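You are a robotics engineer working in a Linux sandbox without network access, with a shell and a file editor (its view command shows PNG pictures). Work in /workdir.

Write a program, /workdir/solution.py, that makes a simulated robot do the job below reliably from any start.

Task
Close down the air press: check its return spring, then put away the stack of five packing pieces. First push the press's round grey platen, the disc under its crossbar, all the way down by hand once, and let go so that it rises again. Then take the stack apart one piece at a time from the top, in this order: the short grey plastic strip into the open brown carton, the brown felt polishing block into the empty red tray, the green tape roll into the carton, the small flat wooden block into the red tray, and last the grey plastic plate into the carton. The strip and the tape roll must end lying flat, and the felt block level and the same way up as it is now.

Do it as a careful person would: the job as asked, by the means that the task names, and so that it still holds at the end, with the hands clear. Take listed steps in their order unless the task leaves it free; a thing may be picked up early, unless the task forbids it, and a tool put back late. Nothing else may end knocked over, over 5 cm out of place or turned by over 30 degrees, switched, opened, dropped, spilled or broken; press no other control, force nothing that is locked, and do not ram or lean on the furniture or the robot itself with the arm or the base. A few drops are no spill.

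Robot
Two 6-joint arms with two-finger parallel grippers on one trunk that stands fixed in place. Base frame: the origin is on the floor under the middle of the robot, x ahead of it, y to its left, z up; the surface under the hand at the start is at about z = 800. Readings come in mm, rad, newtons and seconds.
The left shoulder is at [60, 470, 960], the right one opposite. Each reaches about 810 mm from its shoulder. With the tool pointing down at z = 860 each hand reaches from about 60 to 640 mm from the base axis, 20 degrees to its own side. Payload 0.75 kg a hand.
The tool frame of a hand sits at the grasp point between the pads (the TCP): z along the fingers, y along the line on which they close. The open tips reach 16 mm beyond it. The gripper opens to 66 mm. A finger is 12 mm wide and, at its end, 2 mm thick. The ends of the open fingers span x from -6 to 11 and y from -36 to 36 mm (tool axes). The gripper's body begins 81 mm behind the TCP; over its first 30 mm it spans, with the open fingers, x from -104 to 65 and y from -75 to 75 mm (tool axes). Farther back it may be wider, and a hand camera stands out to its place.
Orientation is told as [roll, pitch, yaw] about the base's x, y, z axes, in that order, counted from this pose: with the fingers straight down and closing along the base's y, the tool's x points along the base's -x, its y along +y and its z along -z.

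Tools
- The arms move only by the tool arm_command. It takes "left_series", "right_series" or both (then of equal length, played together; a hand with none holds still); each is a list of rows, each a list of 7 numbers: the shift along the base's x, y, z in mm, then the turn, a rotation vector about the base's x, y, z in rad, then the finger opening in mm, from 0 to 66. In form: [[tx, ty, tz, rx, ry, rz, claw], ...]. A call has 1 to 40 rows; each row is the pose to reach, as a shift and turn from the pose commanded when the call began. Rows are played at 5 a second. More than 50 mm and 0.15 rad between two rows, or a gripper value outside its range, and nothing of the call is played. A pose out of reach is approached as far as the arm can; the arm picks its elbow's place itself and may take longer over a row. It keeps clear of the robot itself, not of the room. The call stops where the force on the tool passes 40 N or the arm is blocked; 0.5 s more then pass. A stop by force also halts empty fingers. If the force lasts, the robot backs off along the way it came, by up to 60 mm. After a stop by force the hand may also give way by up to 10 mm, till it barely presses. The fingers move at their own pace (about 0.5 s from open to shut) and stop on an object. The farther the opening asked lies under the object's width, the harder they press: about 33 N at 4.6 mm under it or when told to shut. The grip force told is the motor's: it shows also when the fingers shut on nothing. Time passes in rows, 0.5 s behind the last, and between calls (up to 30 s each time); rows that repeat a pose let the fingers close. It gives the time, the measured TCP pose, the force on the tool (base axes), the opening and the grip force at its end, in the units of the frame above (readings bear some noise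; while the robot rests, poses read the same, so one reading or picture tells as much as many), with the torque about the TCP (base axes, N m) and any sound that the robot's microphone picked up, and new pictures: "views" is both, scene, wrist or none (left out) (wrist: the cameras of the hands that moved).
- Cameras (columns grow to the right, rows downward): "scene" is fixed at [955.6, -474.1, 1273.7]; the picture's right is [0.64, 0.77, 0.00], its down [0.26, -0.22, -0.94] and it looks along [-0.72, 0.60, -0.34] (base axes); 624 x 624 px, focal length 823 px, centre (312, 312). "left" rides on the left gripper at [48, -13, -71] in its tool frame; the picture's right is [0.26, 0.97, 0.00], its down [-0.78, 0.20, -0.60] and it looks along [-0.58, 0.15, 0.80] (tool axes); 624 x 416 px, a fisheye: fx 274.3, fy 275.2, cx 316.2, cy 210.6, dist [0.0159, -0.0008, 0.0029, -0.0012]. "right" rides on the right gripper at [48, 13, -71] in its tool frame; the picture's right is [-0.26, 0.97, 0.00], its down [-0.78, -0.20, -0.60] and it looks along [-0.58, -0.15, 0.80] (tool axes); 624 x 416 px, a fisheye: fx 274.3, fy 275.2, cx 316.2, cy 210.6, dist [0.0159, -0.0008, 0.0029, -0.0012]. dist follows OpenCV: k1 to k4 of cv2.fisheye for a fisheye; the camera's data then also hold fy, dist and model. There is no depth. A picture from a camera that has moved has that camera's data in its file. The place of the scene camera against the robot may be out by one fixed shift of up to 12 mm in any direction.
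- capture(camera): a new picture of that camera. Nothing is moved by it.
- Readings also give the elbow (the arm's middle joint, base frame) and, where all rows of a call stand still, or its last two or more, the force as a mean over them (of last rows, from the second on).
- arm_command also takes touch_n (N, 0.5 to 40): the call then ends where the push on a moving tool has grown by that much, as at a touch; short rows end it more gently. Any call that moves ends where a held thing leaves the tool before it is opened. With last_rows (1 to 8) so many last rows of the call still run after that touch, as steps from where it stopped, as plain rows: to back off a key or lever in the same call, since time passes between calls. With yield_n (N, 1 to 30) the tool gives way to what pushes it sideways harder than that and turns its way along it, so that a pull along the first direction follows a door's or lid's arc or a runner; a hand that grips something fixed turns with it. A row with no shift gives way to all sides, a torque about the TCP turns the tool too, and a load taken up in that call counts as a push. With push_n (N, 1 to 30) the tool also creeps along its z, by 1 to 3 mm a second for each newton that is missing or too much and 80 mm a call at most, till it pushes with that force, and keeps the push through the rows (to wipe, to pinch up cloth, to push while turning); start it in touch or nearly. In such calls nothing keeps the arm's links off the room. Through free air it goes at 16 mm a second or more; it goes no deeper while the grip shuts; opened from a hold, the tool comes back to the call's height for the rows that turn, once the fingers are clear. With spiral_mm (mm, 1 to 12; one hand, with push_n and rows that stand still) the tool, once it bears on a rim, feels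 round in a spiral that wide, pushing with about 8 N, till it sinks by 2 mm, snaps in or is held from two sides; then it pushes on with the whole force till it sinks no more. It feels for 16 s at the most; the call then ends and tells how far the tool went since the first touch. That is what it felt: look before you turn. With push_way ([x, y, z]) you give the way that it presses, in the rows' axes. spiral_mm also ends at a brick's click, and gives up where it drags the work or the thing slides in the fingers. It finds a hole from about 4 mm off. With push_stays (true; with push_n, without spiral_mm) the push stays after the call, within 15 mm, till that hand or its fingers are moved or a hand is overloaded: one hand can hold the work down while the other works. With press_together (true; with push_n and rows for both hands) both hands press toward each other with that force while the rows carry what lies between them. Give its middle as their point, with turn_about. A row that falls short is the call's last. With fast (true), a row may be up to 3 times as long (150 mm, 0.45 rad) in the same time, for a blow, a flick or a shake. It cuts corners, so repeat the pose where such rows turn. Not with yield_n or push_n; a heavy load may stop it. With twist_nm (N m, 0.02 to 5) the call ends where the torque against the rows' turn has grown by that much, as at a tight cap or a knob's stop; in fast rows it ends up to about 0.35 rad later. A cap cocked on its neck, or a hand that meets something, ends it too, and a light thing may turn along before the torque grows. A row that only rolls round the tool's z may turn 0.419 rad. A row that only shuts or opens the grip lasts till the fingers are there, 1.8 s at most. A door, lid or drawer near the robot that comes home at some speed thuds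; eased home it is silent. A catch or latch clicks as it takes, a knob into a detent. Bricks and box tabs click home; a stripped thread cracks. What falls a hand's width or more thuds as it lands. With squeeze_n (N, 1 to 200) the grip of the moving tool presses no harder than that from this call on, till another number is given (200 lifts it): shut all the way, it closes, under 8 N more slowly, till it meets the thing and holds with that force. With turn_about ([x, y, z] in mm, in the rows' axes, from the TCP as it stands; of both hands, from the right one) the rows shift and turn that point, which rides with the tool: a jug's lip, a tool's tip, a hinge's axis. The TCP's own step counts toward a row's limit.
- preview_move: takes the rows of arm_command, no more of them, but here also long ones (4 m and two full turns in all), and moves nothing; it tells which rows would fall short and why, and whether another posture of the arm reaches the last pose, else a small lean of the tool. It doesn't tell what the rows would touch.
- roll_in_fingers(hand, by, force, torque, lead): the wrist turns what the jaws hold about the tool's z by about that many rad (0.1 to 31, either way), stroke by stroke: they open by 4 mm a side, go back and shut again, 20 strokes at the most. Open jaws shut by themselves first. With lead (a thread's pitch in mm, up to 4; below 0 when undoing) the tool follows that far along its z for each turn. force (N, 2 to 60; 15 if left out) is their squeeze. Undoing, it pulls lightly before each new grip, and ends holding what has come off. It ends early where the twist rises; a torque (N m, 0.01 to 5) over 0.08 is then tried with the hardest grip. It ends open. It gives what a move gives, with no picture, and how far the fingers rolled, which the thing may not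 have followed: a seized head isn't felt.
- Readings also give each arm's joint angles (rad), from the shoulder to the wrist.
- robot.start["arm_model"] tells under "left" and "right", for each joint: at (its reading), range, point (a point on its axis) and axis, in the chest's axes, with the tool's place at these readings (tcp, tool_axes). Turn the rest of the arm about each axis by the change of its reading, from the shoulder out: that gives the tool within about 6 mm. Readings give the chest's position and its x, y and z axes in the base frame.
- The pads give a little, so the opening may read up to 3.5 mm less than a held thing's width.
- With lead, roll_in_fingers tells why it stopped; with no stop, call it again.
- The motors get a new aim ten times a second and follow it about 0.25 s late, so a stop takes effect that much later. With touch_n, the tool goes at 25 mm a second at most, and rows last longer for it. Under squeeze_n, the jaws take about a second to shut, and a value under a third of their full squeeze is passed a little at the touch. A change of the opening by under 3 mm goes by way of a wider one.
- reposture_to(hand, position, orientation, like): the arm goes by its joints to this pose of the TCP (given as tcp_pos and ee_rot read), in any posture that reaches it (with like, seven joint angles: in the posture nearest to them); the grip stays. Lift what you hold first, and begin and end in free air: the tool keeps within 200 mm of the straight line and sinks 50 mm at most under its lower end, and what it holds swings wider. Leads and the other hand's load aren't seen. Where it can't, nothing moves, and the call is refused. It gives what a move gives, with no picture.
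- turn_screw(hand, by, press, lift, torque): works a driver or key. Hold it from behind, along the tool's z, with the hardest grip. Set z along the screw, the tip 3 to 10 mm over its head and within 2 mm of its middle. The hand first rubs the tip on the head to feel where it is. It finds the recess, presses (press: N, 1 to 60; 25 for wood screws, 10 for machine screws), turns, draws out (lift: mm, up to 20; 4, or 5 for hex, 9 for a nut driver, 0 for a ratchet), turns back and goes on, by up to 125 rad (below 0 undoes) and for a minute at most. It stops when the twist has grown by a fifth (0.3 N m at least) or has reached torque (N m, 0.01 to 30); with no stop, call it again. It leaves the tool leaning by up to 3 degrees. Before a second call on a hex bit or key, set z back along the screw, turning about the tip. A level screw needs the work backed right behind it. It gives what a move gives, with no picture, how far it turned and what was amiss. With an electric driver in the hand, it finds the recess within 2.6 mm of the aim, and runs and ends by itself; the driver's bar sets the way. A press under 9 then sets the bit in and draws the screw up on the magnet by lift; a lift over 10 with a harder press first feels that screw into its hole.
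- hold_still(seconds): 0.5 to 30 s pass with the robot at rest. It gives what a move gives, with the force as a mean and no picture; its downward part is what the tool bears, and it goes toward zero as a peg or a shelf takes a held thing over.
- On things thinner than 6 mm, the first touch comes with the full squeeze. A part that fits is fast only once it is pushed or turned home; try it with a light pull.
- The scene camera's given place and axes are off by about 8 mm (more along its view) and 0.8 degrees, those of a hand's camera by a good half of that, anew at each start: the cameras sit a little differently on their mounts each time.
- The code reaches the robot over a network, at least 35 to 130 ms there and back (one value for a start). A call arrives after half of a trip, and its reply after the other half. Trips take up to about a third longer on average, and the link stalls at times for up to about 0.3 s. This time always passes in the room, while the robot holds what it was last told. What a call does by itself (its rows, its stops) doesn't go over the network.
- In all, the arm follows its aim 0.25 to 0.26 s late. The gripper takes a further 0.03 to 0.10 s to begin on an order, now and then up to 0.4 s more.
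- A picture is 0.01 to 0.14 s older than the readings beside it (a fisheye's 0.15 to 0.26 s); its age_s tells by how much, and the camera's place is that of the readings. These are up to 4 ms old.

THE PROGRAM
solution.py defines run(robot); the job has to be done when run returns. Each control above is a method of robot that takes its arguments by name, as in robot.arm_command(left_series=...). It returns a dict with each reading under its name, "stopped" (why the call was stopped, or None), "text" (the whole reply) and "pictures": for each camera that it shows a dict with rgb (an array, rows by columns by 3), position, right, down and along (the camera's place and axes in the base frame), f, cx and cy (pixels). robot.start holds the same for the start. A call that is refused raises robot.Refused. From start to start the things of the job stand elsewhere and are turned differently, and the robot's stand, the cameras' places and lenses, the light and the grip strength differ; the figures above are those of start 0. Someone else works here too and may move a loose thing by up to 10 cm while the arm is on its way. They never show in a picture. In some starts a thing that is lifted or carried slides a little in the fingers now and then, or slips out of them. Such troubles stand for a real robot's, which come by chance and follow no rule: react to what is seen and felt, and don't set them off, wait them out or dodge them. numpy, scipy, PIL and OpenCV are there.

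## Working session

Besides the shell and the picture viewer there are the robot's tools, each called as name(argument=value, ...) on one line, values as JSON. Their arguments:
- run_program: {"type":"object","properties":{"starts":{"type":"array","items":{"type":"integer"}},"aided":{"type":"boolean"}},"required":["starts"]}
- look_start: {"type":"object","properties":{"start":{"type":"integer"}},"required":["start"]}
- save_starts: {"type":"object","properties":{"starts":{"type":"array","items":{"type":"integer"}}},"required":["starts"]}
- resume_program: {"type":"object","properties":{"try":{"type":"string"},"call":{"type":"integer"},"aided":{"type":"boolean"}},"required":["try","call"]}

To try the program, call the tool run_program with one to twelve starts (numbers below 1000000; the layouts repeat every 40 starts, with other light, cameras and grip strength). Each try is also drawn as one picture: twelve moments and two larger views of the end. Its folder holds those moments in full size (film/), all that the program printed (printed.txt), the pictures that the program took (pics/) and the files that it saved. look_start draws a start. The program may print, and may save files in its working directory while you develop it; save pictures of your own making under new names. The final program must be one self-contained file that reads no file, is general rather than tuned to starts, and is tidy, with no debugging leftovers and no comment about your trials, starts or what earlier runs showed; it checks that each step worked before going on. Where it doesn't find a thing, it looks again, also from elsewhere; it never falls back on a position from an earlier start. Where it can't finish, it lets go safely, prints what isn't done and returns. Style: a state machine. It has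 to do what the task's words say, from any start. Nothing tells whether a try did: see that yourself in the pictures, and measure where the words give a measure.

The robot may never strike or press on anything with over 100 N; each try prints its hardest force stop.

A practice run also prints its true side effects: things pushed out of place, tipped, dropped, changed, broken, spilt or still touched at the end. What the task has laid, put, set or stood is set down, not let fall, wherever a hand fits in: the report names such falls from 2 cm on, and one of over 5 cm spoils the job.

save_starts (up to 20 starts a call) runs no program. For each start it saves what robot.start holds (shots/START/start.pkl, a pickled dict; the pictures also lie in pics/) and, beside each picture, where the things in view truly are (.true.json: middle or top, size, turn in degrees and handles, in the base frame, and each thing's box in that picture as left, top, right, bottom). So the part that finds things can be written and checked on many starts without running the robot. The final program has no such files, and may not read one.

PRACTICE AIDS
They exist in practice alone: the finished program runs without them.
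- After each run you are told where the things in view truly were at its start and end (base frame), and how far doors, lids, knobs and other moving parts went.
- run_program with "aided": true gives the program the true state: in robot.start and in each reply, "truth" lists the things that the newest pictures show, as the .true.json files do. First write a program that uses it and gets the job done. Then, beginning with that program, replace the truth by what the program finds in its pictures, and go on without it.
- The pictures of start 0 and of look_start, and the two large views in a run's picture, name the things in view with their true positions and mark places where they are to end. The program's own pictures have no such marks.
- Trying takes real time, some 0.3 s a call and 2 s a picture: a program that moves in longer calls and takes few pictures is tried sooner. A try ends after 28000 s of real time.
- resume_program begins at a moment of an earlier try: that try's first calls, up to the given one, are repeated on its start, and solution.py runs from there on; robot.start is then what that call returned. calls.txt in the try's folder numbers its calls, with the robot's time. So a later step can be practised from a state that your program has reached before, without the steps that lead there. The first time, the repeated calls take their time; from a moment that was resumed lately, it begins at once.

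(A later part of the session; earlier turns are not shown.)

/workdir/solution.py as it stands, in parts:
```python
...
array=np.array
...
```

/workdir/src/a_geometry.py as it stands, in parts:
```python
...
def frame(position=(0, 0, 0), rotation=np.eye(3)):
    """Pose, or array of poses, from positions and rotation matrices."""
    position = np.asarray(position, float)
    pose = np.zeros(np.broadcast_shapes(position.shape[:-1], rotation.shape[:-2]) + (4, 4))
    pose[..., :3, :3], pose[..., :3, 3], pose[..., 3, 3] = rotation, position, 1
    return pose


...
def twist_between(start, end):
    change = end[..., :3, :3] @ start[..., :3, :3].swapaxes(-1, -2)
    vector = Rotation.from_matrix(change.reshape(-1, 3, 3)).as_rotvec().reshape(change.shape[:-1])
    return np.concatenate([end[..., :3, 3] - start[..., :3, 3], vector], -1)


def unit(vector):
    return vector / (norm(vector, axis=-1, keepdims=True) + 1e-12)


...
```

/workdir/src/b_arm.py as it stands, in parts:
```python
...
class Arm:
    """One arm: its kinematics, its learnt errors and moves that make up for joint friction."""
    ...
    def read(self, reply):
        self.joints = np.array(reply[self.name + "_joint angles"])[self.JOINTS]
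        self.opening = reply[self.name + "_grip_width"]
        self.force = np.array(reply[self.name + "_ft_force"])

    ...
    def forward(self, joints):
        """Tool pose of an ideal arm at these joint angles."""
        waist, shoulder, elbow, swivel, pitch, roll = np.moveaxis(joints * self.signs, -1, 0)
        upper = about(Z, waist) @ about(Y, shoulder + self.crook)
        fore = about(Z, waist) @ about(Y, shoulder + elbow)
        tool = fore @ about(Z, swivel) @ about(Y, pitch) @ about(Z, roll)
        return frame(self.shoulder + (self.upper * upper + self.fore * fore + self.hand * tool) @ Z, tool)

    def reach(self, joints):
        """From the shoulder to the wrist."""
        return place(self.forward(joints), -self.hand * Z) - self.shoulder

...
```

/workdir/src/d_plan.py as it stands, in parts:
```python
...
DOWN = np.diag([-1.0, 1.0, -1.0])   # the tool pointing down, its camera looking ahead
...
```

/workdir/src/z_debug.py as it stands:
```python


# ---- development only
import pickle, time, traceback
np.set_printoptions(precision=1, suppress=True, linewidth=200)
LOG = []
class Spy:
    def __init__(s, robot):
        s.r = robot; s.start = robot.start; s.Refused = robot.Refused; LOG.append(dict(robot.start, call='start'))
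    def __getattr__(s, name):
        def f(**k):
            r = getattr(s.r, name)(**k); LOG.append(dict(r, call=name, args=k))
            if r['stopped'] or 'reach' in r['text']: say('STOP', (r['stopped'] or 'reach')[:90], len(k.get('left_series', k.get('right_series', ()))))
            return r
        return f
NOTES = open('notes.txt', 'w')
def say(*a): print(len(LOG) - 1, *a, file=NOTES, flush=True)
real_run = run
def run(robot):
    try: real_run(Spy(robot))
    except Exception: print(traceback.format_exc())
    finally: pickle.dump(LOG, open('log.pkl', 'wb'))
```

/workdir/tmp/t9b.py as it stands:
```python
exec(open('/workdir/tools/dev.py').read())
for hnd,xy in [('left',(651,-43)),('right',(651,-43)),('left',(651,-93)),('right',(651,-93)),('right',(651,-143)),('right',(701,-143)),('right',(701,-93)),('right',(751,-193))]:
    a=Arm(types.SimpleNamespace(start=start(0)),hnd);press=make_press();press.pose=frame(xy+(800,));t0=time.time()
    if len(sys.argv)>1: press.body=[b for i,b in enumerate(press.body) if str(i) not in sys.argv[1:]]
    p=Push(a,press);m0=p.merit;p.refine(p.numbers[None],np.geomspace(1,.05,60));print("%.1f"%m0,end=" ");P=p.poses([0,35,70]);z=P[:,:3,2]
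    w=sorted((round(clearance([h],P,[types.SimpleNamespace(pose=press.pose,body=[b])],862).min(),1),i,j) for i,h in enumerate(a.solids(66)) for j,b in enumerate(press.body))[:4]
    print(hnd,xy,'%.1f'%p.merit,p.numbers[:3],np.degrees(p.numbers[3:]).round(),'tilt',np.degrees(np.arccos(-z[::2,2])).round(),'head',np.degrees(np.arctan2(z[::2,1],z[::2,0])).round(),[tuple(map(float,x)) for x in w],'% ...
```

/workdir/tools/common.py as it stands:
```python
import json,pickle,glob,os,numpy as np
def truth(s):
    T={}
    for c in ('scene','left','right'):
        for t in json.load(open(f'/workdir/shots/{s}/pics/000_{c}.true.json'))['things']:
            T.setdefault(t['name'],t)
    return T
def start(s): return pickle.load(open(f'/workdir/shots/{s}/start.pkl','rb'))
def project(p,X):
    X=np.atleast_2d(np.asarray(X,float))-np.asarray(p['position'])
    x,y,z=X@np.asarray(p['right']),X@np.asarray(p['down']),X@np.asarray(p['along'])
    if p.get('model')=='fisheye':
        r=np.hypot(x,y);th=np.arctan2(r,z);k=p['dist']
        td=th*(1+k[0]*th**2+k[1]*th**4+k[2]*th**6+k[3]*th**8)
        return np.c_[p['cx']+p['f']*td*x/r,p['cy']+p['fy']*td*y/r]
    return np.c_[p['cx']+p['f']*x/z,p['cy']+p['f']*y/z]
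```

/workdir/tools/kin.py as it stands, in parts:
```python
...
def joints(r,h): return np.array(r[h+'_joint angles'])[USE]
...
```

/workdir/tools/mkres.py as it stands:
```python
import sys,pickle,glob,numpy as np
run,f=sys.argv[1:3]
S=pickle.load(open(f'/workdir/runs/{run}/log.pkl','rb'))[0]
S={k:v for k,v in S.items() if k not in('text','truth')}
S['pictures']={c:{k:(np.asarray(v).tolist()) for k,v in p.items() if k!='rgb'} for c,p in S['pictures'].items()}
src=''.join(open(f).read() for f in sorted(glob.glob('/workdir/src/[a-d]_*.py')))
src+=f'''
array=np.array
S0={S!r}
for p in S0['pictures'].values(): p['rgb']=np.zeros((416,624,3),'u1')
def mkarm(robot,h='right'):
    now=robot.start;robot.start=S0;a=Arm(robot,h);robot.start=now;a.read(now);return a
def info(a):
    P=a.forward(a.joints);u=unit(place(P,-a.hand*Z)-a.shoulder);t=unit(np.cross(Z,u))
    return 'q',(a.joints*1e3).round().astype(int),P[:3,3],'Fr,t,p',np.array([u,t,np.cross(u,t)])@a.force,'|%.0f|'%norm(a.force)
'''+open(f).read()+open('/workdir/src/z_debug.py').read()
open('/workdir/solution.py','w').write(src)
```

resume_program(try="015_start1", call=17)

```text
start 1: the program ran to its end; ended at 137 s after 90 calls; force stops 0; side effects: none; picture: runs/016_start1/film.png
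truly, at the start (base frame, mm): press platen middle [651.0, -93.0, 946.0], slid to -0.0 (shut 0.0, open 70.0); short grey plastic strip middle [360.0, -80.0, 882.0], turned -90.0 degrees; coaster carton middle [348.0, 107.0, 822.0], turned -8.0 degrees; felt polishing block middle [360.0, -80.0, 858.0], turned -90.0 degrees; red parts tray middle [295.0, -250.0, 816.0], turned -178.0 degrees; insulating tape middle [360.0, -80.0, 832.0], turned -90.0 degrees; wooden packing piece middle [360.0, -80.0, 819.0], turned -90.0 degrees; grey plastic plate middle [360.0, -80.0, 807.0], turned -90.0 degrees; clamp pad middle [527.0, -184.0, 830.0], slid to -0.0 (shut 0.0, open 30.0); pine blank middle [572.0, 197.0, 834.0], turned -88.0 degrees; pine blank middle [571.0, 197.0, 822.0], turned -88.0 degrees; pine blank middle [572.0, 197.0, 810.0], turned -90.0 degrees; black suction head middle [653.0, -345.0, 885.0], turned -90.0 degrees; blue parts box middle [570.0, 255.0, 822.0], turned -90.0 degrees; grooved pine coaster middle [669.0, -214.0, 864.0], turned -90.0 degrees
truly, at the end (base frame, mm): press platen middle [651.0, -93.0, 946.0], slid to -0.0 (shut 0.0, open 70.0); short grey plastic strip middle [360.0, -80.0, 882.0], turned -90.0 degrees; coaster carton middle [348.0, 107.0, 822.0], turned -8.0 degrees; felt polishing block middle [360.0, -80.0, 858.0], turned -90.0 degrees; red parts tray middle [295.0, -250.0, 816.0], turned -178.0 degrees; insulating tape middle [360.0, -80.0, 832.0], turned -90.0 degrees; wooden packing piece middle [360.0, -80.0, 819.0], turned -90.0 degrees; grey plastic plate middle [360.0, -80.0, 807.0], turned -90.0 degrees; grooved pine coaster middle [669.0, -214.0, 864.0], turned -90.0 degrees; clamp pad middle [527.0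, -184.0, 830.0], slid to -0.0 (shut 0.0, open 30.0); pine blank middle [572.0, 197.0, 834.0], turned -88.0 degrees; pine blank middle [571.0, 197.0, 822.0], turned -88.0 degrees; pine blank middle [572.0, 197.0, 810.0], turned -90.0 degrees; blue glue dauber middle [690.0, 195.0, 826.0], turned -80.0 degrees; transfer pusher middle [681.0, -319.0, 873.0], slid to -0.0 (shut 0.0, open 122.0); thin grey plastic shim middle [898.0, -25.0, 857.0], turned -90.0 degrees
truly, parts that move: press platen slides from 0 (shut) to 70 (open) mm: -0 at the start, -0 to -0 on the way, -0 at the end; clamp pad slides from 0 (shut) to 30 (open) mm: -0 at the start, -0 to -0 on the way, -0 at the end; fittings drawer slides from 0 (shut) to 340 (open) mm: 0 at the start, 0 to 0 on the way, 0 at the end; transfer pusher slides from 0 (shut) to 122 (open) mm: -0 at the start, -0 to -0 on the way, -0 at the end
```

```bash
cd /workdir && cat runs/016_start1/notes.txt
```

```text
3 still 628:630.9 628:631.2 628:630.6 | q [ 859  953  628 -887  944  770] [609.1 -25.7 978.8] Fr,t,p [-9.5  0.4  4. ] |10|
11 elbow+2 632:638.1 641:647.7 639:636.1 637:644.6 644:646.4 644:649.2 644:640.6 649:652.8 | q [ 859  955  649 -888  946  771] [607.6 -27.9 968.6] Fr,t,p [-4.2 -0.2  3.8] |6|
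23 elbow-2 649:647.5 648:646.3 648:650.3 648:650.5 632:627.1 628:624.6 637:642.0 637:633.8 634:630.8 632:626.6 621:626.4 621:624.0 | q [ 859  960  621 -887  949  764] [609.4 -25.9 976.4] Fr,t,p [-5.4 -0.3  3.4] |6|
28 elbow+2 621:622.9 621:625.5 628:630.2 630:636.0 632:637.8 | q [ 859  960  632 -890  948  773] [608.9 -26.9 972.3] Fr,t,p [11.1  0.8  1.7] |11|
40 sh-1 632:637.2 632:628.1 630:625.4 628:622.2 627:622.9 627:623.9 621:616.8 621:616.6 618:613.6 611:608.6 616:614.3 613:617.3 | q [ 859  962  613 -878  958  756] [609.  -26.3 976.6] Fr,t,p [13.9  0.1  0.2] |14|
50 sh-3 627:624.0 625:618.9 618:612.1 621:623.9 618:611.9 616:607.8 616:617.0 618:612.8 616:606.7 628:618.9 | q [ 859  956  628 -888  949  768] [609.  -26.6 976.4] Fr,t,p [-3.3  0.1 -5.9] |7|
55 sh+7 625:620.7 620:613.6 618:614.3 618:624.9 618:618.9 | q [ 859  956  618 -887  955  768] [609.4 -26.9 980. ] Fr,t,p [-19.6  -1.3   4.9] |20|
60 sh-7 607:604.4 623:625.8 627:628.7 628:622.0 627:619.4 | q [ 859  956  627 -888  953  768] [608.9 -27.3 976.6] Fr,t,p [ 5.4 -0.6 -6.7] |9|
66 pitch+6 627:623.1 628:620.4 627:618.6 627:624.7 627:623.7 613:608.9 | q [ 859  953  613 -880  990  761] [607.6 -32.4 980.8] Fr,t,p [ 6.8  0.5 -4.5] |8|
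72 pitch-6 604:605.4 611:611.7 620:618.8 613:613.3 628:619.2 634:634.2 | q [ 859  951  634 -892  949  770] [608.8 -27.4 977.9] Fr,t,p [32.8  0.6 -7.2] |34|
77 swiv+6 634:628.4 634:630.0 630:620.6 616:608.3 614:610.5 | q [ 859  949  614 -859  958  759] [607.2 -25.3 982.8] Fr,t,p [ 2.3 -0.9 -3.1] |4|
82 swiv-6 614:607.1 611:611.1 621:622.2 620:611.4 616:608.7 | q [ 859  948  616 -878  956  759] [608.6 -26.4 985.2] Fr,t,p [-12.3  -0.2  -2.7] |13|
86 waist+4 623:623.7 618:610.4 606:608.0 611:611.9 | q [ 873  948  611 -883  958  761] [603.  -19.1 987.8] Fr,t,p [21.6  0.4 -3.9] |22|
90 waist-4 618:620.2 623:625.4 621:613.5 621:619.4 | q [ 862  946  621 -885  955  763] [607.5 -25.5 985.5] Fr,t,p [ 7.1  1.1 -2.7] |8|
```

```bash
cd /workdir && cat > tools/fr2.py <<'E'
exec(open('/workdir/tools/dev.py').read())
np.set_printoptions(precision=2)
L0=pickle.load(open(f'runs/015_start1/log.pkl','rb'));L=pickle.load(open(f'runs/016_start1/log.pkl','rb'));h='right'
a=Arm(types.SimpleNamespace(start=L0[0]),h)
cmd=np.cumsum([0]*3+[2]*8+[-2]*12+[2]*5+[0]*62);Y_=[];F=[]
for i,r in enumerate(L[1:]):
    a.read(r);W=frame(-a.hand*Z);q=a.joints;J=twist_between(a.forward(q)@W,a.forward(q+1e-5*np.eye(6))@W)/1e-5;t=J[:,:3]@a.force/1e3
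    y=q[2]*1e3-t[2]/.215-cmd[i];A=np.array(r['chest axes'])
    f=np.r_[r['chest position'],A[0,1]*1e3,A[0,2]*1e3,A[1,2]*1e3,r['left_tcp_pos']];Y_.append(y);F.append(f)
    if i<30: print(i,'%.1f'%y,f,t[:3],'%.2f'%(r['time']-L[i]['time']))
Y_,F=np.array(Y_),np.array(F);print(Y_.std(),F.std(0),[round(np.corrcoef(Y_,F[:,j])[0,1],2) for j in range(9)],[round(np.corrcoef(Y_[k:],Y_[:-k])[0,1],2) for k in(1,2,3,5,10)]);print(Y_.round())
E
python tools/fr2.py 2>/dev/null
```

```text
0 630.9 [   0.1   -0.1  960.     0.     0.     0.   246.4  451.9 1100.3] [-0.33 -2.69 -0.63] 0.80
1 631.2 [   0.1   -0.1  960.     0.     0.     0.   246.4  451.9 1100.3] [-0.16 -2.6  -0.7 ] 0.80
2 630.6 [   0.1   -0.1  960.     0.     0.     0.   246.4  451.9 1100.3] [ 0.23 -2.39 -0.57] 0.80
3 636.1 [   0.1   -0.1  960.     0.     0.     0.   246.4  451.9 1100.3] [ 0.02 -1.74 -1.32] 0.80
4 643.7 [   0.1   -0.1  960.     0.     0.     0.   246.4  451.9 1100.3] [ 0.59 -1.69 -1.44] 0.70
5 630.1 [   0.1   -0.1  960.     0.     0.     0.   246.4  451.9 1100.3] [-0.43 -2.8   0.61] 0.80
6 636.6 [   0.1   -0.1  960.     0.     0.     0.   246.4  451.9 1100.3] [ 0.25 -2.15 -1.63] 0.80
7 636.4 [   0.1   -0.1  960.     0.     0.     0.   246.4  451.9 1100.3] [-0.26 -1.85 -0.51] 0.90
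8 637.2 [   0.1   -0.1  960.     0.     0.     0.   246.3  451.9 1100.4] [ 0.57 -2.13 -1.11] 0.80
9 626.6 [   0.1   -0.1  960.     0.     0.     0.   246.3  451.9 1100.4] [-0.99 -2.65  0.74] 0.80
10 636.8 [   0.1   -0.1  960.     0.     0.     0.   246.3  451.9 1100.4] [-0.12 -2.23 -0.82] 0.90
11 633.5 [   0.1   -0.1  960.     0.     0.     0.   246.3  451.9 1100.4] [ 0.23 -2.05  0.32] 0.80
12 634.3 [   0.1   -0.1  960.     0.     0.     0.   246.3  451.9 1100.4] [-0.22 -1.82  0.36] 0.80
13 640.3 [   0.1   -0.1  960.     0.     0.     0.   246.3  451.9 1100.4] [ 0.39 -1.66 -0.49] 0.80
14 642.5 [   0.1   -0.1  960.     0.     0.     0.   246.3  451.9 1100.4] [ 0.24 -1.52 -0.53] 0.80
15 621.1 [   0.1   -0.1  960.     0.     0.     0.   246.3  451.9 1100.4] [-0.07 -1.85  1.06] 0.70
16 620.6 [   0.1   -0.1  960.     0.     0.     0.   246.3  451.9 1100.4] [-0.81 -2.3   0.73] 0.80
17 640.0 [   0.1   -0.1  960.     0.     0.     0.   246.3  451.9 1100.4] [ 0.64 -0.41 -1.08] 0.80
18 633.8 [   0.1   -0.1  960.     0.     0.     0.   246.3  451.9 1100.4] [ 0.31 -1.78  0.68] 0.80
19 632.8 [   0.1   -0.1  960.     0.     0.     0.   246.3  451.9 1100.5] [-0.15 -1.07  0.69] 0.80
20 630.6 [   0.1   -0.1  960.     0.     0.     0.   246.3  451.9 1100.5] [ 0.17 -0.99  1.16] 0.70
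21 632.4 [   0.1   -0.1  960.     0.     0.     0.   246.3  451.9 1100.5] [ 0.11 -1.46 -1.16] 0.80
22 632.0 [   0.1   -0.1  960.     0.     0.     0.   246.3  451.9 1100.5] [-0.16 -1.99 -0.64] 0.80
23 628.9 [   0.1   -0.1  960.     0.     0.     0.   246.3  451.9 1100.5] [-0.04 -1.52 -0.4 ] 0.80
24 629.5 [   0.1   -0.1  960.     0.     0.     0.   246.3  451.9 1100.5] [ 0.03 -1.26 -0.98] 0.80
25 632.2 [   0.1   -0.1  960.     0.     0.     0.   246.2  451.9 1100.5] [-0.52 -1.2  -0.47] 0.80
26 636.0 [   0.1   -0.1  960.     0.     0.     0.   246.2  451.9 1100.5] [ 0.15 -1.08 -1.29] 0.70
27 635.8 [   0.1   -0.1  960.     0.     0.     0.   246.2  451.9 1100.5] [ 0.45 -1.03 -1.24] 0.80
28 635.2 [   0.1   -0.1  960.     0.     0.     0.   246.2  451.9 1100.5] [ 0.1  -0.97 -1.11] 0.80
29 626.1 [   0.1   -0.1  960.     0.     0.     0.   246.2  451.9 1100.5] [-0.27 -1.29  0.83] 0.80
10.52657341344239 [0.   0.   0.   0.   0.   0.   0.11 0.05 0.15] [np.float64(0.0), np.float64(-0.0), np.float64(nan), np.float64(nan), np.float64(nan), np.float64(nan), np.float64(0.65), np.float64(-0.78), np.float64(-0.7)] [np.float64(0.73), np.float64(0.59), np.float64(0.65), np.float64(0.48), np.float64(0.54)]
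[631. 631. 631. 636. 644. 630. 637. 636. 637. 627. 637. 634. 634. 640. 642. 621. 621. 640. 634. 633. 631. 632. 632. 629. 630. 632. 636. 636. 635. 626. 623. 620. 621. 622. 615. 615. 612. 607. 612.
 615. 622. 617. 610. 622. 610. 606. 615. 611. 605. 617. 619. 612. 612. 623. 617. 602. 624. 627. 620. 617. 621. 618. 617. 623. 622. 607. 603. 610. 617. 611. 617. 632. 626. 628. 619. 606. 608. 605.
 609. 620. 609. 607. 622. 608. 606. 610. 618. 623. 612. 617.]
```

```bash
cd /workdir && sed -i 's/if i<30: print/if 0: print/;$d' tools/fr2.py && cat >> tools/fr2.py <<'E'
from scipy.ndimage import gaussian_filter1d as g
Y_=np.array(Y_);e=Y_-g(Y_,5,mode='nearest');print(e.std())
R=np.array([r['args'][h+'_series'][-1][:6] for r in L[1:]]);C=np.cumsum(R,0)*[1,1,1,200,200,200]
fs=np.linspace(.15,4,4000)
for j in range(6):
    p=abs(np.exp(2j*np.pi*fs[:,None]*C[:,j])@e)**2*2/len(e)/(e@e);print(j,'period %.3f R2 %.2f'%(1/fs[p.argmax()],p.max()))
print(np.array([r[h+'_joint angles'] for r in L[1:42]])[:,[0,1,3,4,5,6]].T*1e3)
print(R[[3,30,45]]*[1,1,1,1e3,1e3,1e3])
E
python tools/fr2.py
```

```text
6.073016167268775
0 period 0.675 R2 0.09
1 period 0.394 R2 0.08
2 period 3.967 R2 0.12
3 period 1.269 R2 0.06
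4 period 0.490 R2 0.08
5 period 0.414 R2 0.03
[[ 859.  859.  859.  859.  859.  859.  859.  859.  859.  859.  859.  859.  859.  859.  859.  859.  859.  859.  859.  859.  859.  859.  859.  859.  859.  859.  859.  859.  859.  859.  859.  859.
   859.  859.  859.  859.  859.  859.  859.  859.  859.]
 [ 951.  951.  953.  953.  953.  953.  953.  955.  955.  955.  955.  955.  955.  955.  956.  956.  958.  958.  958.  958.  958.  960.  960.  960.  960.  960.  960.  960.  960.  960.  960.  960.
   960.  960.  960.  962.  960.  960.  962.  962.  962.]
 [ 628.  628.  628.  632.  641.  639.  637.  644.  644.  644.  649.  649.  648.  648.  648.  632.  628.  637.  637.  634.  632.  621.  621.  621.  621.  628.  630.  632.  632.  632.  630.  628.
   627.  627.  621.  621.  618.  611.  616.  613.  627.]
 [-887. -887. -887. -885. -888. -885. -885. -887. -887. -887. -888. -888. -888. -887. -887. -883. -881. -883. -883. -883. -881. -885. -887. -887. -887. -887. -888. -890. -890. -890. -888. -888.
  -887. -887. -883. -883. -881. -878. -878. -878. -888.]
 [ 944.  944.  944.  944.  941.  946.  948.  948.  948.  948.  946.  946.  946.  946.  946.  948.  949.  944.  942.  942.  944.  951.  949.  949.  949.  948.  948.  948.  948.  948.  948.  951.
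   951.  951.  955.  955.  956.  958.  958.  958.  955.]
 [ 770.  770.  770.  768.  775.  764.  763.  766.  768.  766.  771.  771.  770.  770.  770.  763.  761.  770.  770.  766.  763.  763.  764.  764.  768.  773.  773.  773.  773.  773.  770.  770.
   768.  768.  761.  761.  757.  756.  759.  756.  771.]]
[[-0.13 -0.16 -0.83 -1.52  1.31 -0.  ]
 [-0.02 -0.02  0.7   0.76 -0.65 -0.  ]
 [-0.09 -0.1   2.08  2.27 -1.96 -0.  ]]
```

```bash
cd /workdir && cat > tmp/exp8.py <<'E'
def run(robot):
    a=mkarm(robot)
    def tau():
        W=frame(-a.hand*Z);q=a.joints;J=twist_between(a.forward(q)@W,a.forward(q+1e-5*np.eye(6))@W)/1e-5;return (J[:,:3]@a.force/1e3)[:3]
    def up():
        u=unit(a.reach(a.joints));return unit(Z-u[2]*u)
    def series(name,f,n,**k):
        out=[]
        for i in range(n):
            if 'push_n' in k: k['push_way']=up().tolist()
            r=robot.arm_command(right_series=[list(map(float,f()))+[66]],**k);a.read(r);t=tau();out.append('%d:%.1f'%(a.joints[2]*1e3,a.joints[2]*1e3-t[2]/.215))
        say(name,' '.join(out),'|',*info(a),r['time']);return r
    for s in(.008,.04,.09,.19,.29,.45): series('shift %g'%s,lambda:np.r_[s*up(),0,0,0],6)
    for s in(.0004,.0009,.0019,.004,.009): series('roll %g'%s,lambda:np.r_[0,0,0,s*a.forward(a.joints)[:3,2]],6)
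    r=series('push',lambda:np.zeros(6),10,push_n=1);say(r['text'][-400:])
E
python tools/mkres.py 015_start1 tmp/exp8.py
```

```text
(no output)
```

resume_program(try="015_start1", call=17)

```text
start 1: the program ran to its end; ended at 125 s after 76 calls; force stops 0; side effects: none; picture: runs/017_start1/film.png
truly, at the start (base frame, mm): press platen middle [651.0, -93.0, 946.0], slid to -0.0 (shut 0.0, open 70.0); short grey plastic strip middle [360.0, -80.0, 882.0], turned -90.0 degrees; coaster carton middle [348.0, 107.0, 822.0], turned -8.0 degrees; felt polishing block middle [360.0, -80.0, 858.0], turned -90.0 degrees; red parts tray middle [295.0, -250.0, 816.0], turned -178.0 degrees; insulating tape middle [360.0, -80.0, 832.0], turned -90.0 degrees; wooden packing piece middle [360.0, -80.0, 819.0], turned -90.0 degrees; grey plastic plate middle [360.0, -80.0, 807.0], turned -90.0 degrees; clamp pad middle [527.0, -184.0, 830.0], slid to -0.0 (shut 0.0, open 30.0); pine blank middle [572.0, 197.0, 834.0], turned -88.0 degrees; pine blank middle [571.0, 197.0, 822.0], turned -88.0 degrees; pine blank middle [572.0, 197.0, 810.0], turned -90.0 degrees; black suction head middle [653.0, -345.0, 885.0], turned -90.0 degrees; blue parts box middle [570.0, 255.0, 822.0], turned -90.0 degrees; grooved pine coaster middle [669.0, -214.0, 864.0], turned -90.0 degrees
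truly, at the end (base frame, mm): press platen middle [651.0, -93.0, 946.0], slid to -0.0 (shut 0.0, open 70.0); short grey plastic strip middle [360.0, -80.0, 882.0], turned -90.0 degrees; coaster carton middle [348.0, 107.0, 822.0], turned -8.0 degrees; felt polishing block middle [360.0, -80.0, 858.0], turned -90.0 degrees; red parts tray middle [295.0, -250.0, 816.0], turned -178.0 degrees; insulating tape middle [360.0, -80.0, 832.0], turned -90.0 degrees; wooden packing piece middle [360.0, -80.0, 819.0], turned -90.0 degrees; grey plastic plate middle [360.0, -80.0, 807.0], turned -90.0 degrees; grooved pine coaster middle [669.0, -214.0, 864.0], turned -90.0 degrees; clamp pad middle [527.0, -184.0, 830.0], slid to -0.0 (shut 0.0, open 30.0); pine blank middle [572.0, 197.0, 834.0], turned -88.0 degrees; pine blank middle [571.0, 197.0, 822.0], turned -88.0 degrees; pine blank middle [572.0, 197.0, 810.0], turned -90.0 degrees; blue glue dauber middle [690.0, 195.0, 826.0], turned -80.0 degrees; transfer pusher middle [681.0, -319.0, 873.0], slid to -0.0 (shut 0.0, open 122.0); black suction head middle [653.0, -345.0, 885.0], turned -90.0 degrees
truly, parts that move: press platen slides from 0 (shut) to 70 (open) mm: -0 at the start, -0 to -0 on the way, -0 at the end; clamp pad slides from 0 (shut) to 30 (open) mm: -0 at the start, -0 to -0 on the way, -0 at the end; transfer pusher slides from 0 (shut) to 122 (open) mm: -0 at the start, -0 to -0 on the way, -0 at the end
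```

```bash
cd /workdir && cat runs/017_start1/notes.txt
```

```text
6 shift 0.008 628:631.8 628:629.3 628:630.1 628:630.5 628:630.7 628:630.6 | q [ 859  953  628 -885  944  770] [608.9 -25.6 978.5] Fr,t,p [-9.3  0.8  4. ] |10| 70.2
12 shift 0.04 628:631.8 628:630.5 628:630.5 628:629.7 628:629.9 628:629.9 | q [ 859  955  628 -885  944  770] [608.9 -25.5 977.1] Fr,t,p [-9.   0.2  3.4] |10| 74.9
18 shift 0.09 628:629.5 628:629.1 630:636.9 632:637.5 632:637.3 634:639.9 | q [ 859  956  634 -885  944  768] [608.5 -26.  973.9] Fr,t,p [8.2 0.9 2.5] |9| 79.6
24 shift 0.19 634:638.9 634:636.6 634:639.6 634:636.6 635:637.9 635:636.9 | q [ 859  956  635 -885  944  768] [608.4 -26.1 973.5] Fr,t,p [3.  0.6 0.7] |3| 84.3
30 shift 0.29 635:636.9 635:637.4 635:635.0 635:634.9 635:634.1 628:623.6 | q [ 857  956  628 -880  948  759] [609.3 -27.  975.5] Fr,t,p [-26.2  -0.6   2.6] |26| 89.0
36 shift 0.45 627:632.0 627:626.4 627:627.6 627:628.7 627:628.6 627:623.6 | q [ 857  956  627 -878  949  756] [609.2 -27.  975.6] Fr,t,p [-13.6  -0.6   0.5] |14| 93.7
42 roll 0.0004 627:625.4 627:624.0 627:624.6 627:625.5 625:626.6 627:629.8 | q [ 857  958  627 -878  949  756] [609.2 -27.  974.2] Fr,t,p [ 5.9 -0.2  0.7] |6| 98.4
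48 roll 0.0009 627:626.8 627:627.7 627:626.4 614:612.1 614:614.1 614:614.3 | q [ 857  958  614 -876  962  756] [609.4 -28.1 978.4] Fr,t,p [-10.6  -0.8   2.5] |11| 103.2
54 roll 0.0019 613:614.8 613:615.2 613:615.1 613:615.0 621:617.7 618:613.6 | q [ 859  958  618 -878  958  770] [608.6 -26.8 977.3] Fr,t,p [-24.4  -1.7   2.1] |25| 107.9
60 roll 0.004 618:614.3 616:614.9 616:615.9 621:627.3 623:628.1 623:627.8 | q [ 859  960  623 -881  955  798] [608.6 -26.8 974.4] Fr,t,p [13.5  0.7  0.6] |14| 112.7
66 roll 0.009 625:624.2 611:606.8 614:619.8 616:621.8 616:615.6 611:606.7 | q [ 859  960  611 -880  962  843] [609.1 -27.  978.8] Fr,t,p [-28.5  -1.2   2.9] |29| 117.5
76 push 607:603.5 607:610.3 607:607.4 607:606.1 607:605.7 607:605.1 607:603.9 607:604.5 606:603.6 606:601.1 | q [ 859  960  606 -873  970  838] [608.5 -27.6 979.4] Fr,t,p [-13.9  -0.2  -0.7] |14| 125.3
76 0.953, 0.529]
right_ft_force: [-8.6, -10.3, -3.6]
right_ft_torque: [0.12, -0.24, 0.23]
right_grip_width: 66.0
right_finger_force: 0.0
right_joint angles: [0.859, 0.96, 0.0, 0.606, -0.873, 0.97, 0.838]
right_elbow: [243.1, -258.0, 1082.7]
right joints allow a turn about the tool's z of: [2.094, -3.84]
chest position: [0.1, -0.1, 960.0]
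chest axes: [[1.0, 0.0, 0.0], [0.0, 1.0, 0.0], [0.0, 0.0, 1.0]]
```

```bash
cd /workdir && cat > tmp/exp9.py <<'E'
def run(robot):
    a=mkarm(robot)
    def tau():
        W=frame(-a.hand*Z);q=a.joints;J=twist_between(a.forward(q)@W,a.forward(q+1e-5*np.eye(6))@W)/1e-5;return (J[:,:3]@a.force/1e3)[:3]
    def up():
        u=unit(a.reach(a.joints));return unit(Z-u[2]*u)
    def st(): return '%d:%.1f'%(a.joints[2]*1e3,a.joints[2]*1e3-tau()[2]/.215)
    eul=lambda P:Rotation.from_matrix(P[:3,:3]@DOWN.T).as_euler('xyz')
    say(eul(a.forward(a.joints))*1e3,robot.start['right_ee_rot'])
    q=a.joints.copy()
    for name,dq in(('up',[0,-6,0,0,0,0]),('down',[0,6,0,0,0,0])):
        out=[]
        for i in range(10):
            q=q+np.array(dq)*1e-3;P=a.forward(q)
            try: r=robot.reposture_to(hand='right',position=P[:3,3].tolist(),orientation=eul(P).tolist(),like=np.insert(q,2,0).tolist())
            except robot.Refused as e: say('refused',e);break
            a.read(r);out.append(st()+'/%d/%.1fs'%((a.joints[1]-q[1])*1e3,r['time']))
        say(name,' '.join(out),'|',*info(a))
    say([l for l in r['text'].split('\n') if not l.startswith(('left','right','chest'))])
    out=[]
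    for i in range(10):
        r=robot.arm_command(right_series=[[0,0,0,0,0,0,66]]*3,push_n=8,push_way=up().tolist());a.read(r);out.append(st()+'/%d/%.1fs'%(a.joints[1]*1e3,r['time']))
    say('push',' '.join(out),'|',*info(a));say([l for l in r['text'].split('\n') if not l.startswith(('left','right','chest'))])
E
python tools/mkres.py 015_start1 tmp/exp9.py
```

```text
(no output)
```

resume_program(try="015_start1", call=17)

```text
start 1: the program ran to its end; ended at 93 s after 30 calls; force stops 0; side effects: none; picture: runs/018_start1/film.png
truly, at the start (base frame, mm): press platen middle [651.0, -93.0, 946.0], slid to -0.0 (shut 0.0, open 70.0); short grey plastic strip middle [360.0, -80.0, 882.0], turned -90.0 degrees; coaster carton middle [348.0, 107.0, 822.0], turned -8.0 degrees; felt polishing block middle [360.0, -80.0, 858.0], turned -90.0 degrees; red parts tray middle [295.0, -250.0, 816.0], turned -178.0 degrees; insulating tape middle [360.0, -80.0, 832.0], turned -90.0 degrees; wooden packing piece middle [360.0, -80.0, 819.0], turned -90.0 degrees; grey plastic plate middle [360.0, -80.0, 807.0], turned -90.0 degrees; clamp pad middle [527.0, -184.0, 830.0], slid to -0.0 (shut 0.0, open 30.0); pine blank middle [572.0, 197.0, 834.0], turned -88.0 degrees; pine blank middle [571.0, 197.0, 822.0], turned -88.0 degrees; pine blank middle [572.0, 197.0, 810.0], turned -90.0 degrees; black suction head middle [653.0, -345.0, 885.0], turned -90.0 degrees; blue parts box middle [570.0, 255.0, 822.0], turned -90.0 degrees; grooved pine coaster middle [669.0, -214.0, 864.0], turned -90.0 degrees
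truly, at the end (base frame, mm): press platen middle [651.0, -93.0, 946.0], slid to -0.0 (shut 0.0, open 70.0); short grey plastic strip middle [360.0, -80.0, 882.0], turned -90.0 degrees; coaster carton middle [348.0, 107.0, 822.0], turned -8.0 degrees; felt polishing block middle [360.0, -80.0, 858.0], turned -90.0 degrees; red parts tray middle [295.0, -250.0, 816.0], turned -178.0 degrees; insulating tape middle [360.0, -80.0, 832.0], turned -90.0 degrees; wooden packing piece middle [360.0, -80.0, 819.0], turned -90.0 degrees; grey plastic plate middle [360.0, -80.0, 807.0], turned -90.0 degrees; grooved pine coaster middle [669.0, -214.0, 864.0], turned -90.0 degrees; clamp pad middle [527.0, -184.0, 830.0], slid to -0.0 (shut 0.0, open 30.0); pine blank middle [572.0, 197.0, 834.0], turned -88.0 degrees; transfer pusher middle [681.0, -319.0, 873.0], slid to -0.0 (shut 0.0, open 122.0); black suction head middle [653.0, -345.0, 885.0], turned -90.0 degrees; pine blank middle [571.0, 197.0, 822.0], turned -88.0 degrees; pine blank middle [572.0, 197.0, 810.0], turned -90.0 degrees; blue glue dauber middle [690.0, 195.0, 826.0], turned -80.0 degrees
truly, parts that move: press platen slides from 0 (shut) to 70 (open) mm: -0 at the start, -0 to -0 on the way, -0 at the end; clamp pad slides from 0 (shut) to 30 (open) mm: -0 at the start, -0 to -0 on the way, -0 at the end; transfer pusher slides from 0 (shut) to 122 (open) mm: -0 at the start, -0 to -0 on the way, -0 at the end
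```

```bash
cd /workdir && cat runs/018_start1/notes.txt
```

```text
0 [-530.8 -928.7  669.6] [-0.53, -0.929, 0.668]
10 up 635:637.9/6/66.3s 635:635.5/14/67.1s 628:630.1/20/67.9s 628:631.3/26/68.7s 632:627.4/32/69.5s 634:636.3/38/70.2s 632:627.8/44/71.0s 630:621.0/48/71.8s 628:620.4/54/72.6s 627:619.0/60/73.4s | q [ 860  951  627 -880  953  763] [607.8 -26.3 979. ] Fr,t,p [ 8.2 -0.4 -7.7] |11|
20 down 627:622.3/52/74.2s 627:625.7/46/75.0s 639:640.5/40/75.8s 637:630.2/34/76.6s 641:645.8/28/77.4s 642:644.7/22/78.2s 635:630.1/16/79.0s 634:634.5/10/79.8s 634:632.7/11/80.5s 630:626.8/14/81.3s | q [ 860  965  630 -881  948  764] [608.  -25.5 968.6] Fr,t,p [-29.1  -0.4   4.1] |29|
20 ['time: 81.3']
30 push 628:622.9/965/82.5s 627:620.6/965/83.7s 618:611.2/963/84.9s 602:592.3/960/86.1s 593:582.4/946/87.3s 586:574.8/934/88.5s 572:560.3/923/89.7s 552:540.8/916/90.8s 546:536.7/899/92.0s 531:521.2/892/93.2s | q [ 860  892  531 -784 1096  576] [ 596.5  -39.3 1035.2] Fr,t,p [ 3.3  0.4 -7.7] |8|
30 ['time: 93.2']
```

```bash
cd /workdir && python - <<'E'
import pickle,numpy as np
L=pickle.load(open('runs/015_start1/log.pkl','rb'));r=np.array(L[19]['args']['right_series'][-1]);print(r,np.linalg.norm(r[:3]),np.linalg.norm(r[3:6]))
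r[:6]*=148/np.linalg.norm(r[:3])
open('tmp/exp10.py','w').write(f'''
def run(robot):
    a=mkarm(robot);say(*info(a),robot.start['time'])
    r=robot.arm_command(right_series=[{r.tolist()}]*2,fast=True);a.read(r);say(*info(a),r['time'],r['stopped'])
    for i in range(4):
        r=robot.hold_still(seconds=.5);a.read(r);say(*info(a),r['time'])
''')
E
python tools/mkres.py 015_start1 tmp/exp10.py
```

```text
[-2.61083648e+01 -2.61882266e+01 -1.47157228e+02 -1.88211248e-02
  2.83822722e-01 -6.13395912e-02  6.60000000e+01] 151.73239488696123 0.29098473776094724
```

resume_program(try="015_start1", call=18)

```text
start 1: the program ran to its end; ended at 74 s after 5 calls; force stops 1, the hardest at 50 N; side effects: press ram is still touched; picture: runs/019_start1/film.png
truly, at the start (base frame, mm): press platen middle [651.0, -93.0, 946.0], slid to -0.0 (shut 0.0, open 70.0); short grey plastic strip middle [360.0, -80.0, 882.0], turned -90.0 degrees; coaster carton middle [348.0, 107.0, 822.0], turned -8.0 degrees; felt polishing block middle [360.0, -80.0, 858.0], turned -90.0 degrees; red parts tray middle [295.0, -250.0, 816.0], turned -178.0 degrees; insulating tape middle [360.0, -80.0, 832.0], turned -90.0 degrees; wooden packing piece middle [360.0, -80.0, 819.0], turned -90.0 degrees; grey plastic plate middle [360.0, -80.0, 807.0], turned -90.0 degrees; clamp pad middle [527.0, -184.0, 830.0], slid to -0.0 (shut 0.0, open 30.0); pine blank middle [572.0, 197.0, 834.0], turned -88.0 degrees; pine blank middle [571.0, 197.0, 822.0], turned -88.0 degrees; pine blank middle [572.0, 197.0, 810.0], turned -90.0 degrees; black suction head middle [653.0, -345.0, 885.0], turned -90.0 degrees; blue parts box middle [570.0, 255.0, 822.0], turned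 -90.0 degrees; grooved pine coaster middle [669.0, -214.0, 864.0], turned -90.0 degrees
truly, at the end (base frame, mm): press platen middle [651.0, -93.0, 941.0], slid to 4.7 (shut 0.0, open 70.0); short grey plastic strip middle [360.0, -80.0, 882.0], turned -90.0 degrees; coaster carton middle [348.0, 107.0, 822.0], turned -8.0 degrees; felt polishing block middle [360.0, -80.0, 858.0], turned -90.0 degrees; red parts tray middle [295.0, -250.0, 816.0], turned -178.0 degrees; insulating tape middle [360.0, -80.0, 832.0], turned -90.0 degrees; wooden packing piece middle [360.0, -80.0, 819.0], turned -90.0 degrees; grey plastic plate middle [360.0, -80.0, 807.0], turned -90.0 degrees; grooved pine coaster middle [669.0, -214.0, 864.0], turned -90.0 degrees; clamp pad middle [527.0, -184.0, 830.0], slid to -0.0 (shut 0.0, open 30.0); pine blank middle [572.0, 197.0, 834.0], turned -88.0 degrees; pine blank middle [571.0, 197.0, 822.0], turned -88.0 degrees; blue glue dauber middle [690.0, 195.0, 826.0], turned -80.0 degrees; pine blank middle [572.0, 197.0, 810.0], turned -90.0 degrees; transfer pusher middle [681.0, -319.0, 873.0], slid to -0.0 (shut 0.0, open 122.0); black suction head middle [653.0, -345.0, 885.0], turned -90.0 degrees
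truly, parts that move: press platen slides from 0 (shut) to 70 (open) mm: -0 at the start, -0 to 25.7 on the way, 4.7 at the end; clamp pad slides from 0 (shut) to 30 (open) mm: -0 at the start, -0 to -0 on the way, -0 at the end; transfer pusher slides from 0 (shut) to 122 (open) mm: -0 at the start, -0 to -0 on the way, -0 at the end
```

```bash
cd /workdir && cat runs/019_start1/notes.txt
```

```text
0 q [ 853  979  627 -894  937  808] [612.8 -27.9 962.5] Fr,t,p [10.8 -0.7 19.2] |22| 68.5
1 STOP stopped in row 2 (right hand): the force on the tool passed its limit at 50 N (the reading 2
1 q [ 845  974  674 -874  909  805] [611.9 -30.3 945.9] Fr,t,p [-14.4  -1.9   0.9] |15| 69.5 stopped in row 2 (right hand): the force on the tool passed its limit at 50 N (the readings are from after the stop); the commanded pose is now the measured one
2 q [ 850  974  656 -904  916  799] [613.4 -28.9 956.6] Fr,t,p [-6.5  0.4  0.8] |7| 70.5
3 q [ 850  974  656 -904  916  799] [613.4 -28.9 956.6] Fr,t,p [-3.8  0.3  1.7] |4| 71.6
4 q [ 850  974  654 -904  916  799] [613.6 -28.7 957.4] Fr,t,p [-2.1  0.4  2.1] |3| 72.7
5 q [ 850  974  654 -904  916  799] [613.6 -28.7 957.4] Fr,t,p [-1.8  0.7  2. ] |3| 73.7
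```

```bash
cd /workdir && for b in 0.6 0.85; do (sed -e "s/^for hnd/Push.LEAST_BEND=$b\nfor hnd/;s/geomspace(1,.05,60)/geomspace(1,.05,30)/" tmp/t9b.py > tmp/t9$b.py; python tmp/t9$b.py > tmp/o$b) & done; wait; cat tmp/o0.6; echo; cat tmp/o0.85
```

```text
7.4 left (651, -43) 8.3 [-1.  -6.9 20.9] [   4. -170.  -32.  -26.   35.] tilt [58. 67.] head [-49. -63.] [(8.5, 1.0, 0.0), (8.7, 0.0, 0.0), (9.7, 1.0, 5.0), (11.6, 3.0, 5.0)] 7s
-4.4 right (651, -43) -3.9 [-1.  -7.3 23.3] [-42.  37.   5.   3.  34.] tilt [59. 53.] head [16. 18.] [(-3.3, 4.0, 1.0), (-3.2, 4.0, 5.0), (-3.1, 4.0, 0.0), (0.1, 0.0, 0.0)] 8s
-18.6 left (651, -93) -17.6 [ 1.  -1.9 29.7] [-22.  -7.   2. -13.  34.] tilt [80. 79.] head [-56. -54.] [(-1.7, 7.0, 11.0), (-1.5, 0.0, 5.0), (-1.4, 1.0, 0.0), (-1.4, 1.0, 1.0)] 6s
6.3 right (651, -93) 6.8 [-1.   4.2 23.8] [-40.  35.   1.  -1.  34.] tilt [54. 49.] head [10. 10.] [(6.7, 0.0, 0.0), (7.4, 4.0, 5.0), (7.8, 4.0, 0.0), (7.8, 6.0, 5.0)] 8s
11.6 right (651, -143) 11.9 [-1.   1.6 20.4] [-54.  31.  12.   1.  39.] tilt [58. 46.] head [-8. -2.] [(9.8, 0.0, 0.0), (10.6, 0.0, 4.0), (13.1, 2.0, 5.0), (13.1, 7.0, 9.0)] 8s
4.2 right (701, -143) 5.0 [-1.   1.6 24.3] [-34.  26.   1.   1.  34.] tilt [53. 49.] head [12. 12.] [(5.3, 0.0, 0.0), (5.3, 4.0, 5.0), (5.8, 4.0, 0.0), (5.8, 6.0, 5.0)] 8s
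-5.3 right (701, -93) -4.7 [ -1.  -12.3  21.2] [-38.  44.   2.  -1.  34.] tilt [60. 55.] head [14. 15.] [(-4.0, 4.0, 5.0), (-3.6, 4.0, 1.0), (-1.6, 4.0, 0.0), (0.1, 2.0, 6.0)] 7s
-0.9 right (751, -193) -0.6 [-1.  -1.7 24.4] [-41.  34.  14.   2.  34.] tilt [61. 54.] head [ 7. 15.] [(0.4, 4.0, 5.0), (0.5, 4.0, 0.0), (3.8, 0.0, 0.0), (4.4, 4.0, 1.0)] 7s

4.8 left (651, -43) 5.3 [-1.   1.8 23.8] [ 43.  37. -34.  -4.  49.] tilt [87. 79.] head [-30. -33.] [(5.2, 0.0, 5.0), (6.5, 0.0, 6.0), (7.0, 1.0, 11.0), (8.1, 4.0, 5.0)] 7s
-8.7 right (651, -43) -5.0 [-1.  13.7 15.3] [-47. 131.   4.  -0.  49.] tilt [81. 76.] head [19. 20.] [(-4.7, 4.0, 6.0), (-4.7, 7.0, 1.0), (-4.5, 5.0, 6.0), (-3.9, 5.0, 1.0)] 7s
-32.8 left (651, -93) -32.7 [ 1.  -3.  24.3] [-13. -12.   0.  -0.  56.] tilt [94. 89.] head [-51. -51.] [(-14.8, 6.0, 0.0), (-14.8, 6.0, 1.0), (-14.8, 6.0, 2.0), (-14.8, 6.0, 3.0)] 6s
-2.1 right (651, -93) -1.7 [-1.   6.  23.8] [-55.  58.  18.  -0.  49.] tilt [69. 58.] head [10. 18.] [(-0.5, 4.0, 5.0), (0.3, 4.0, 0.0), (0.3, 4.0, 1.0), (0.3, 4.0, 6.0)] 8s
8.0 right (651, -143) 8.7 [-1.   3.6 22.6] [-38.  32.   0.  -0.  49.] tilt [53. 48.] head [7. 7.] [(7.4, 0.0, 0.0), (7.7, 0.0, 4.0), (9.2, 5.0, 5.0), (9.4, 4.0, 5.0)] 8s
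-3.9 right (701, -143) -3.2 [-1.   2.2 24.2] [-53.  47.  24.   1.  49.] tilt [69. 59.] head [ 9. 20.] [(-1.9, 4.0, 1.0), (-1.8, 4.0, 5.0), (-1.7, 4.0, 6.0), (-1.0, 4.0, 0.0)] 8s
-11.6 right (701, -93) -6.0 [-1.  11.4 19.5] [-28. 108.   0.   1.  49.] tilt [81. 77.] head [23. 24.] [(-6.0, 4.0, 6.0), (-5.8, 5.0, 6.0), (-5.4, 5.0, 1.0), (-4.8, 4.0, 1.0)] 7s
-12.2 right (751, -193) -7.7 [  1.  -19.2  15.2] [-54. -36.  -0.   0.  59.] tilt [85. 81.] head [5. 7.] [(-7.4, 4.0, 6.0), (-6.5, 4.0, 0.0), (-6.5, 4.0, 1.0), (-6.5, 4.0, 2.0)] 6s
```

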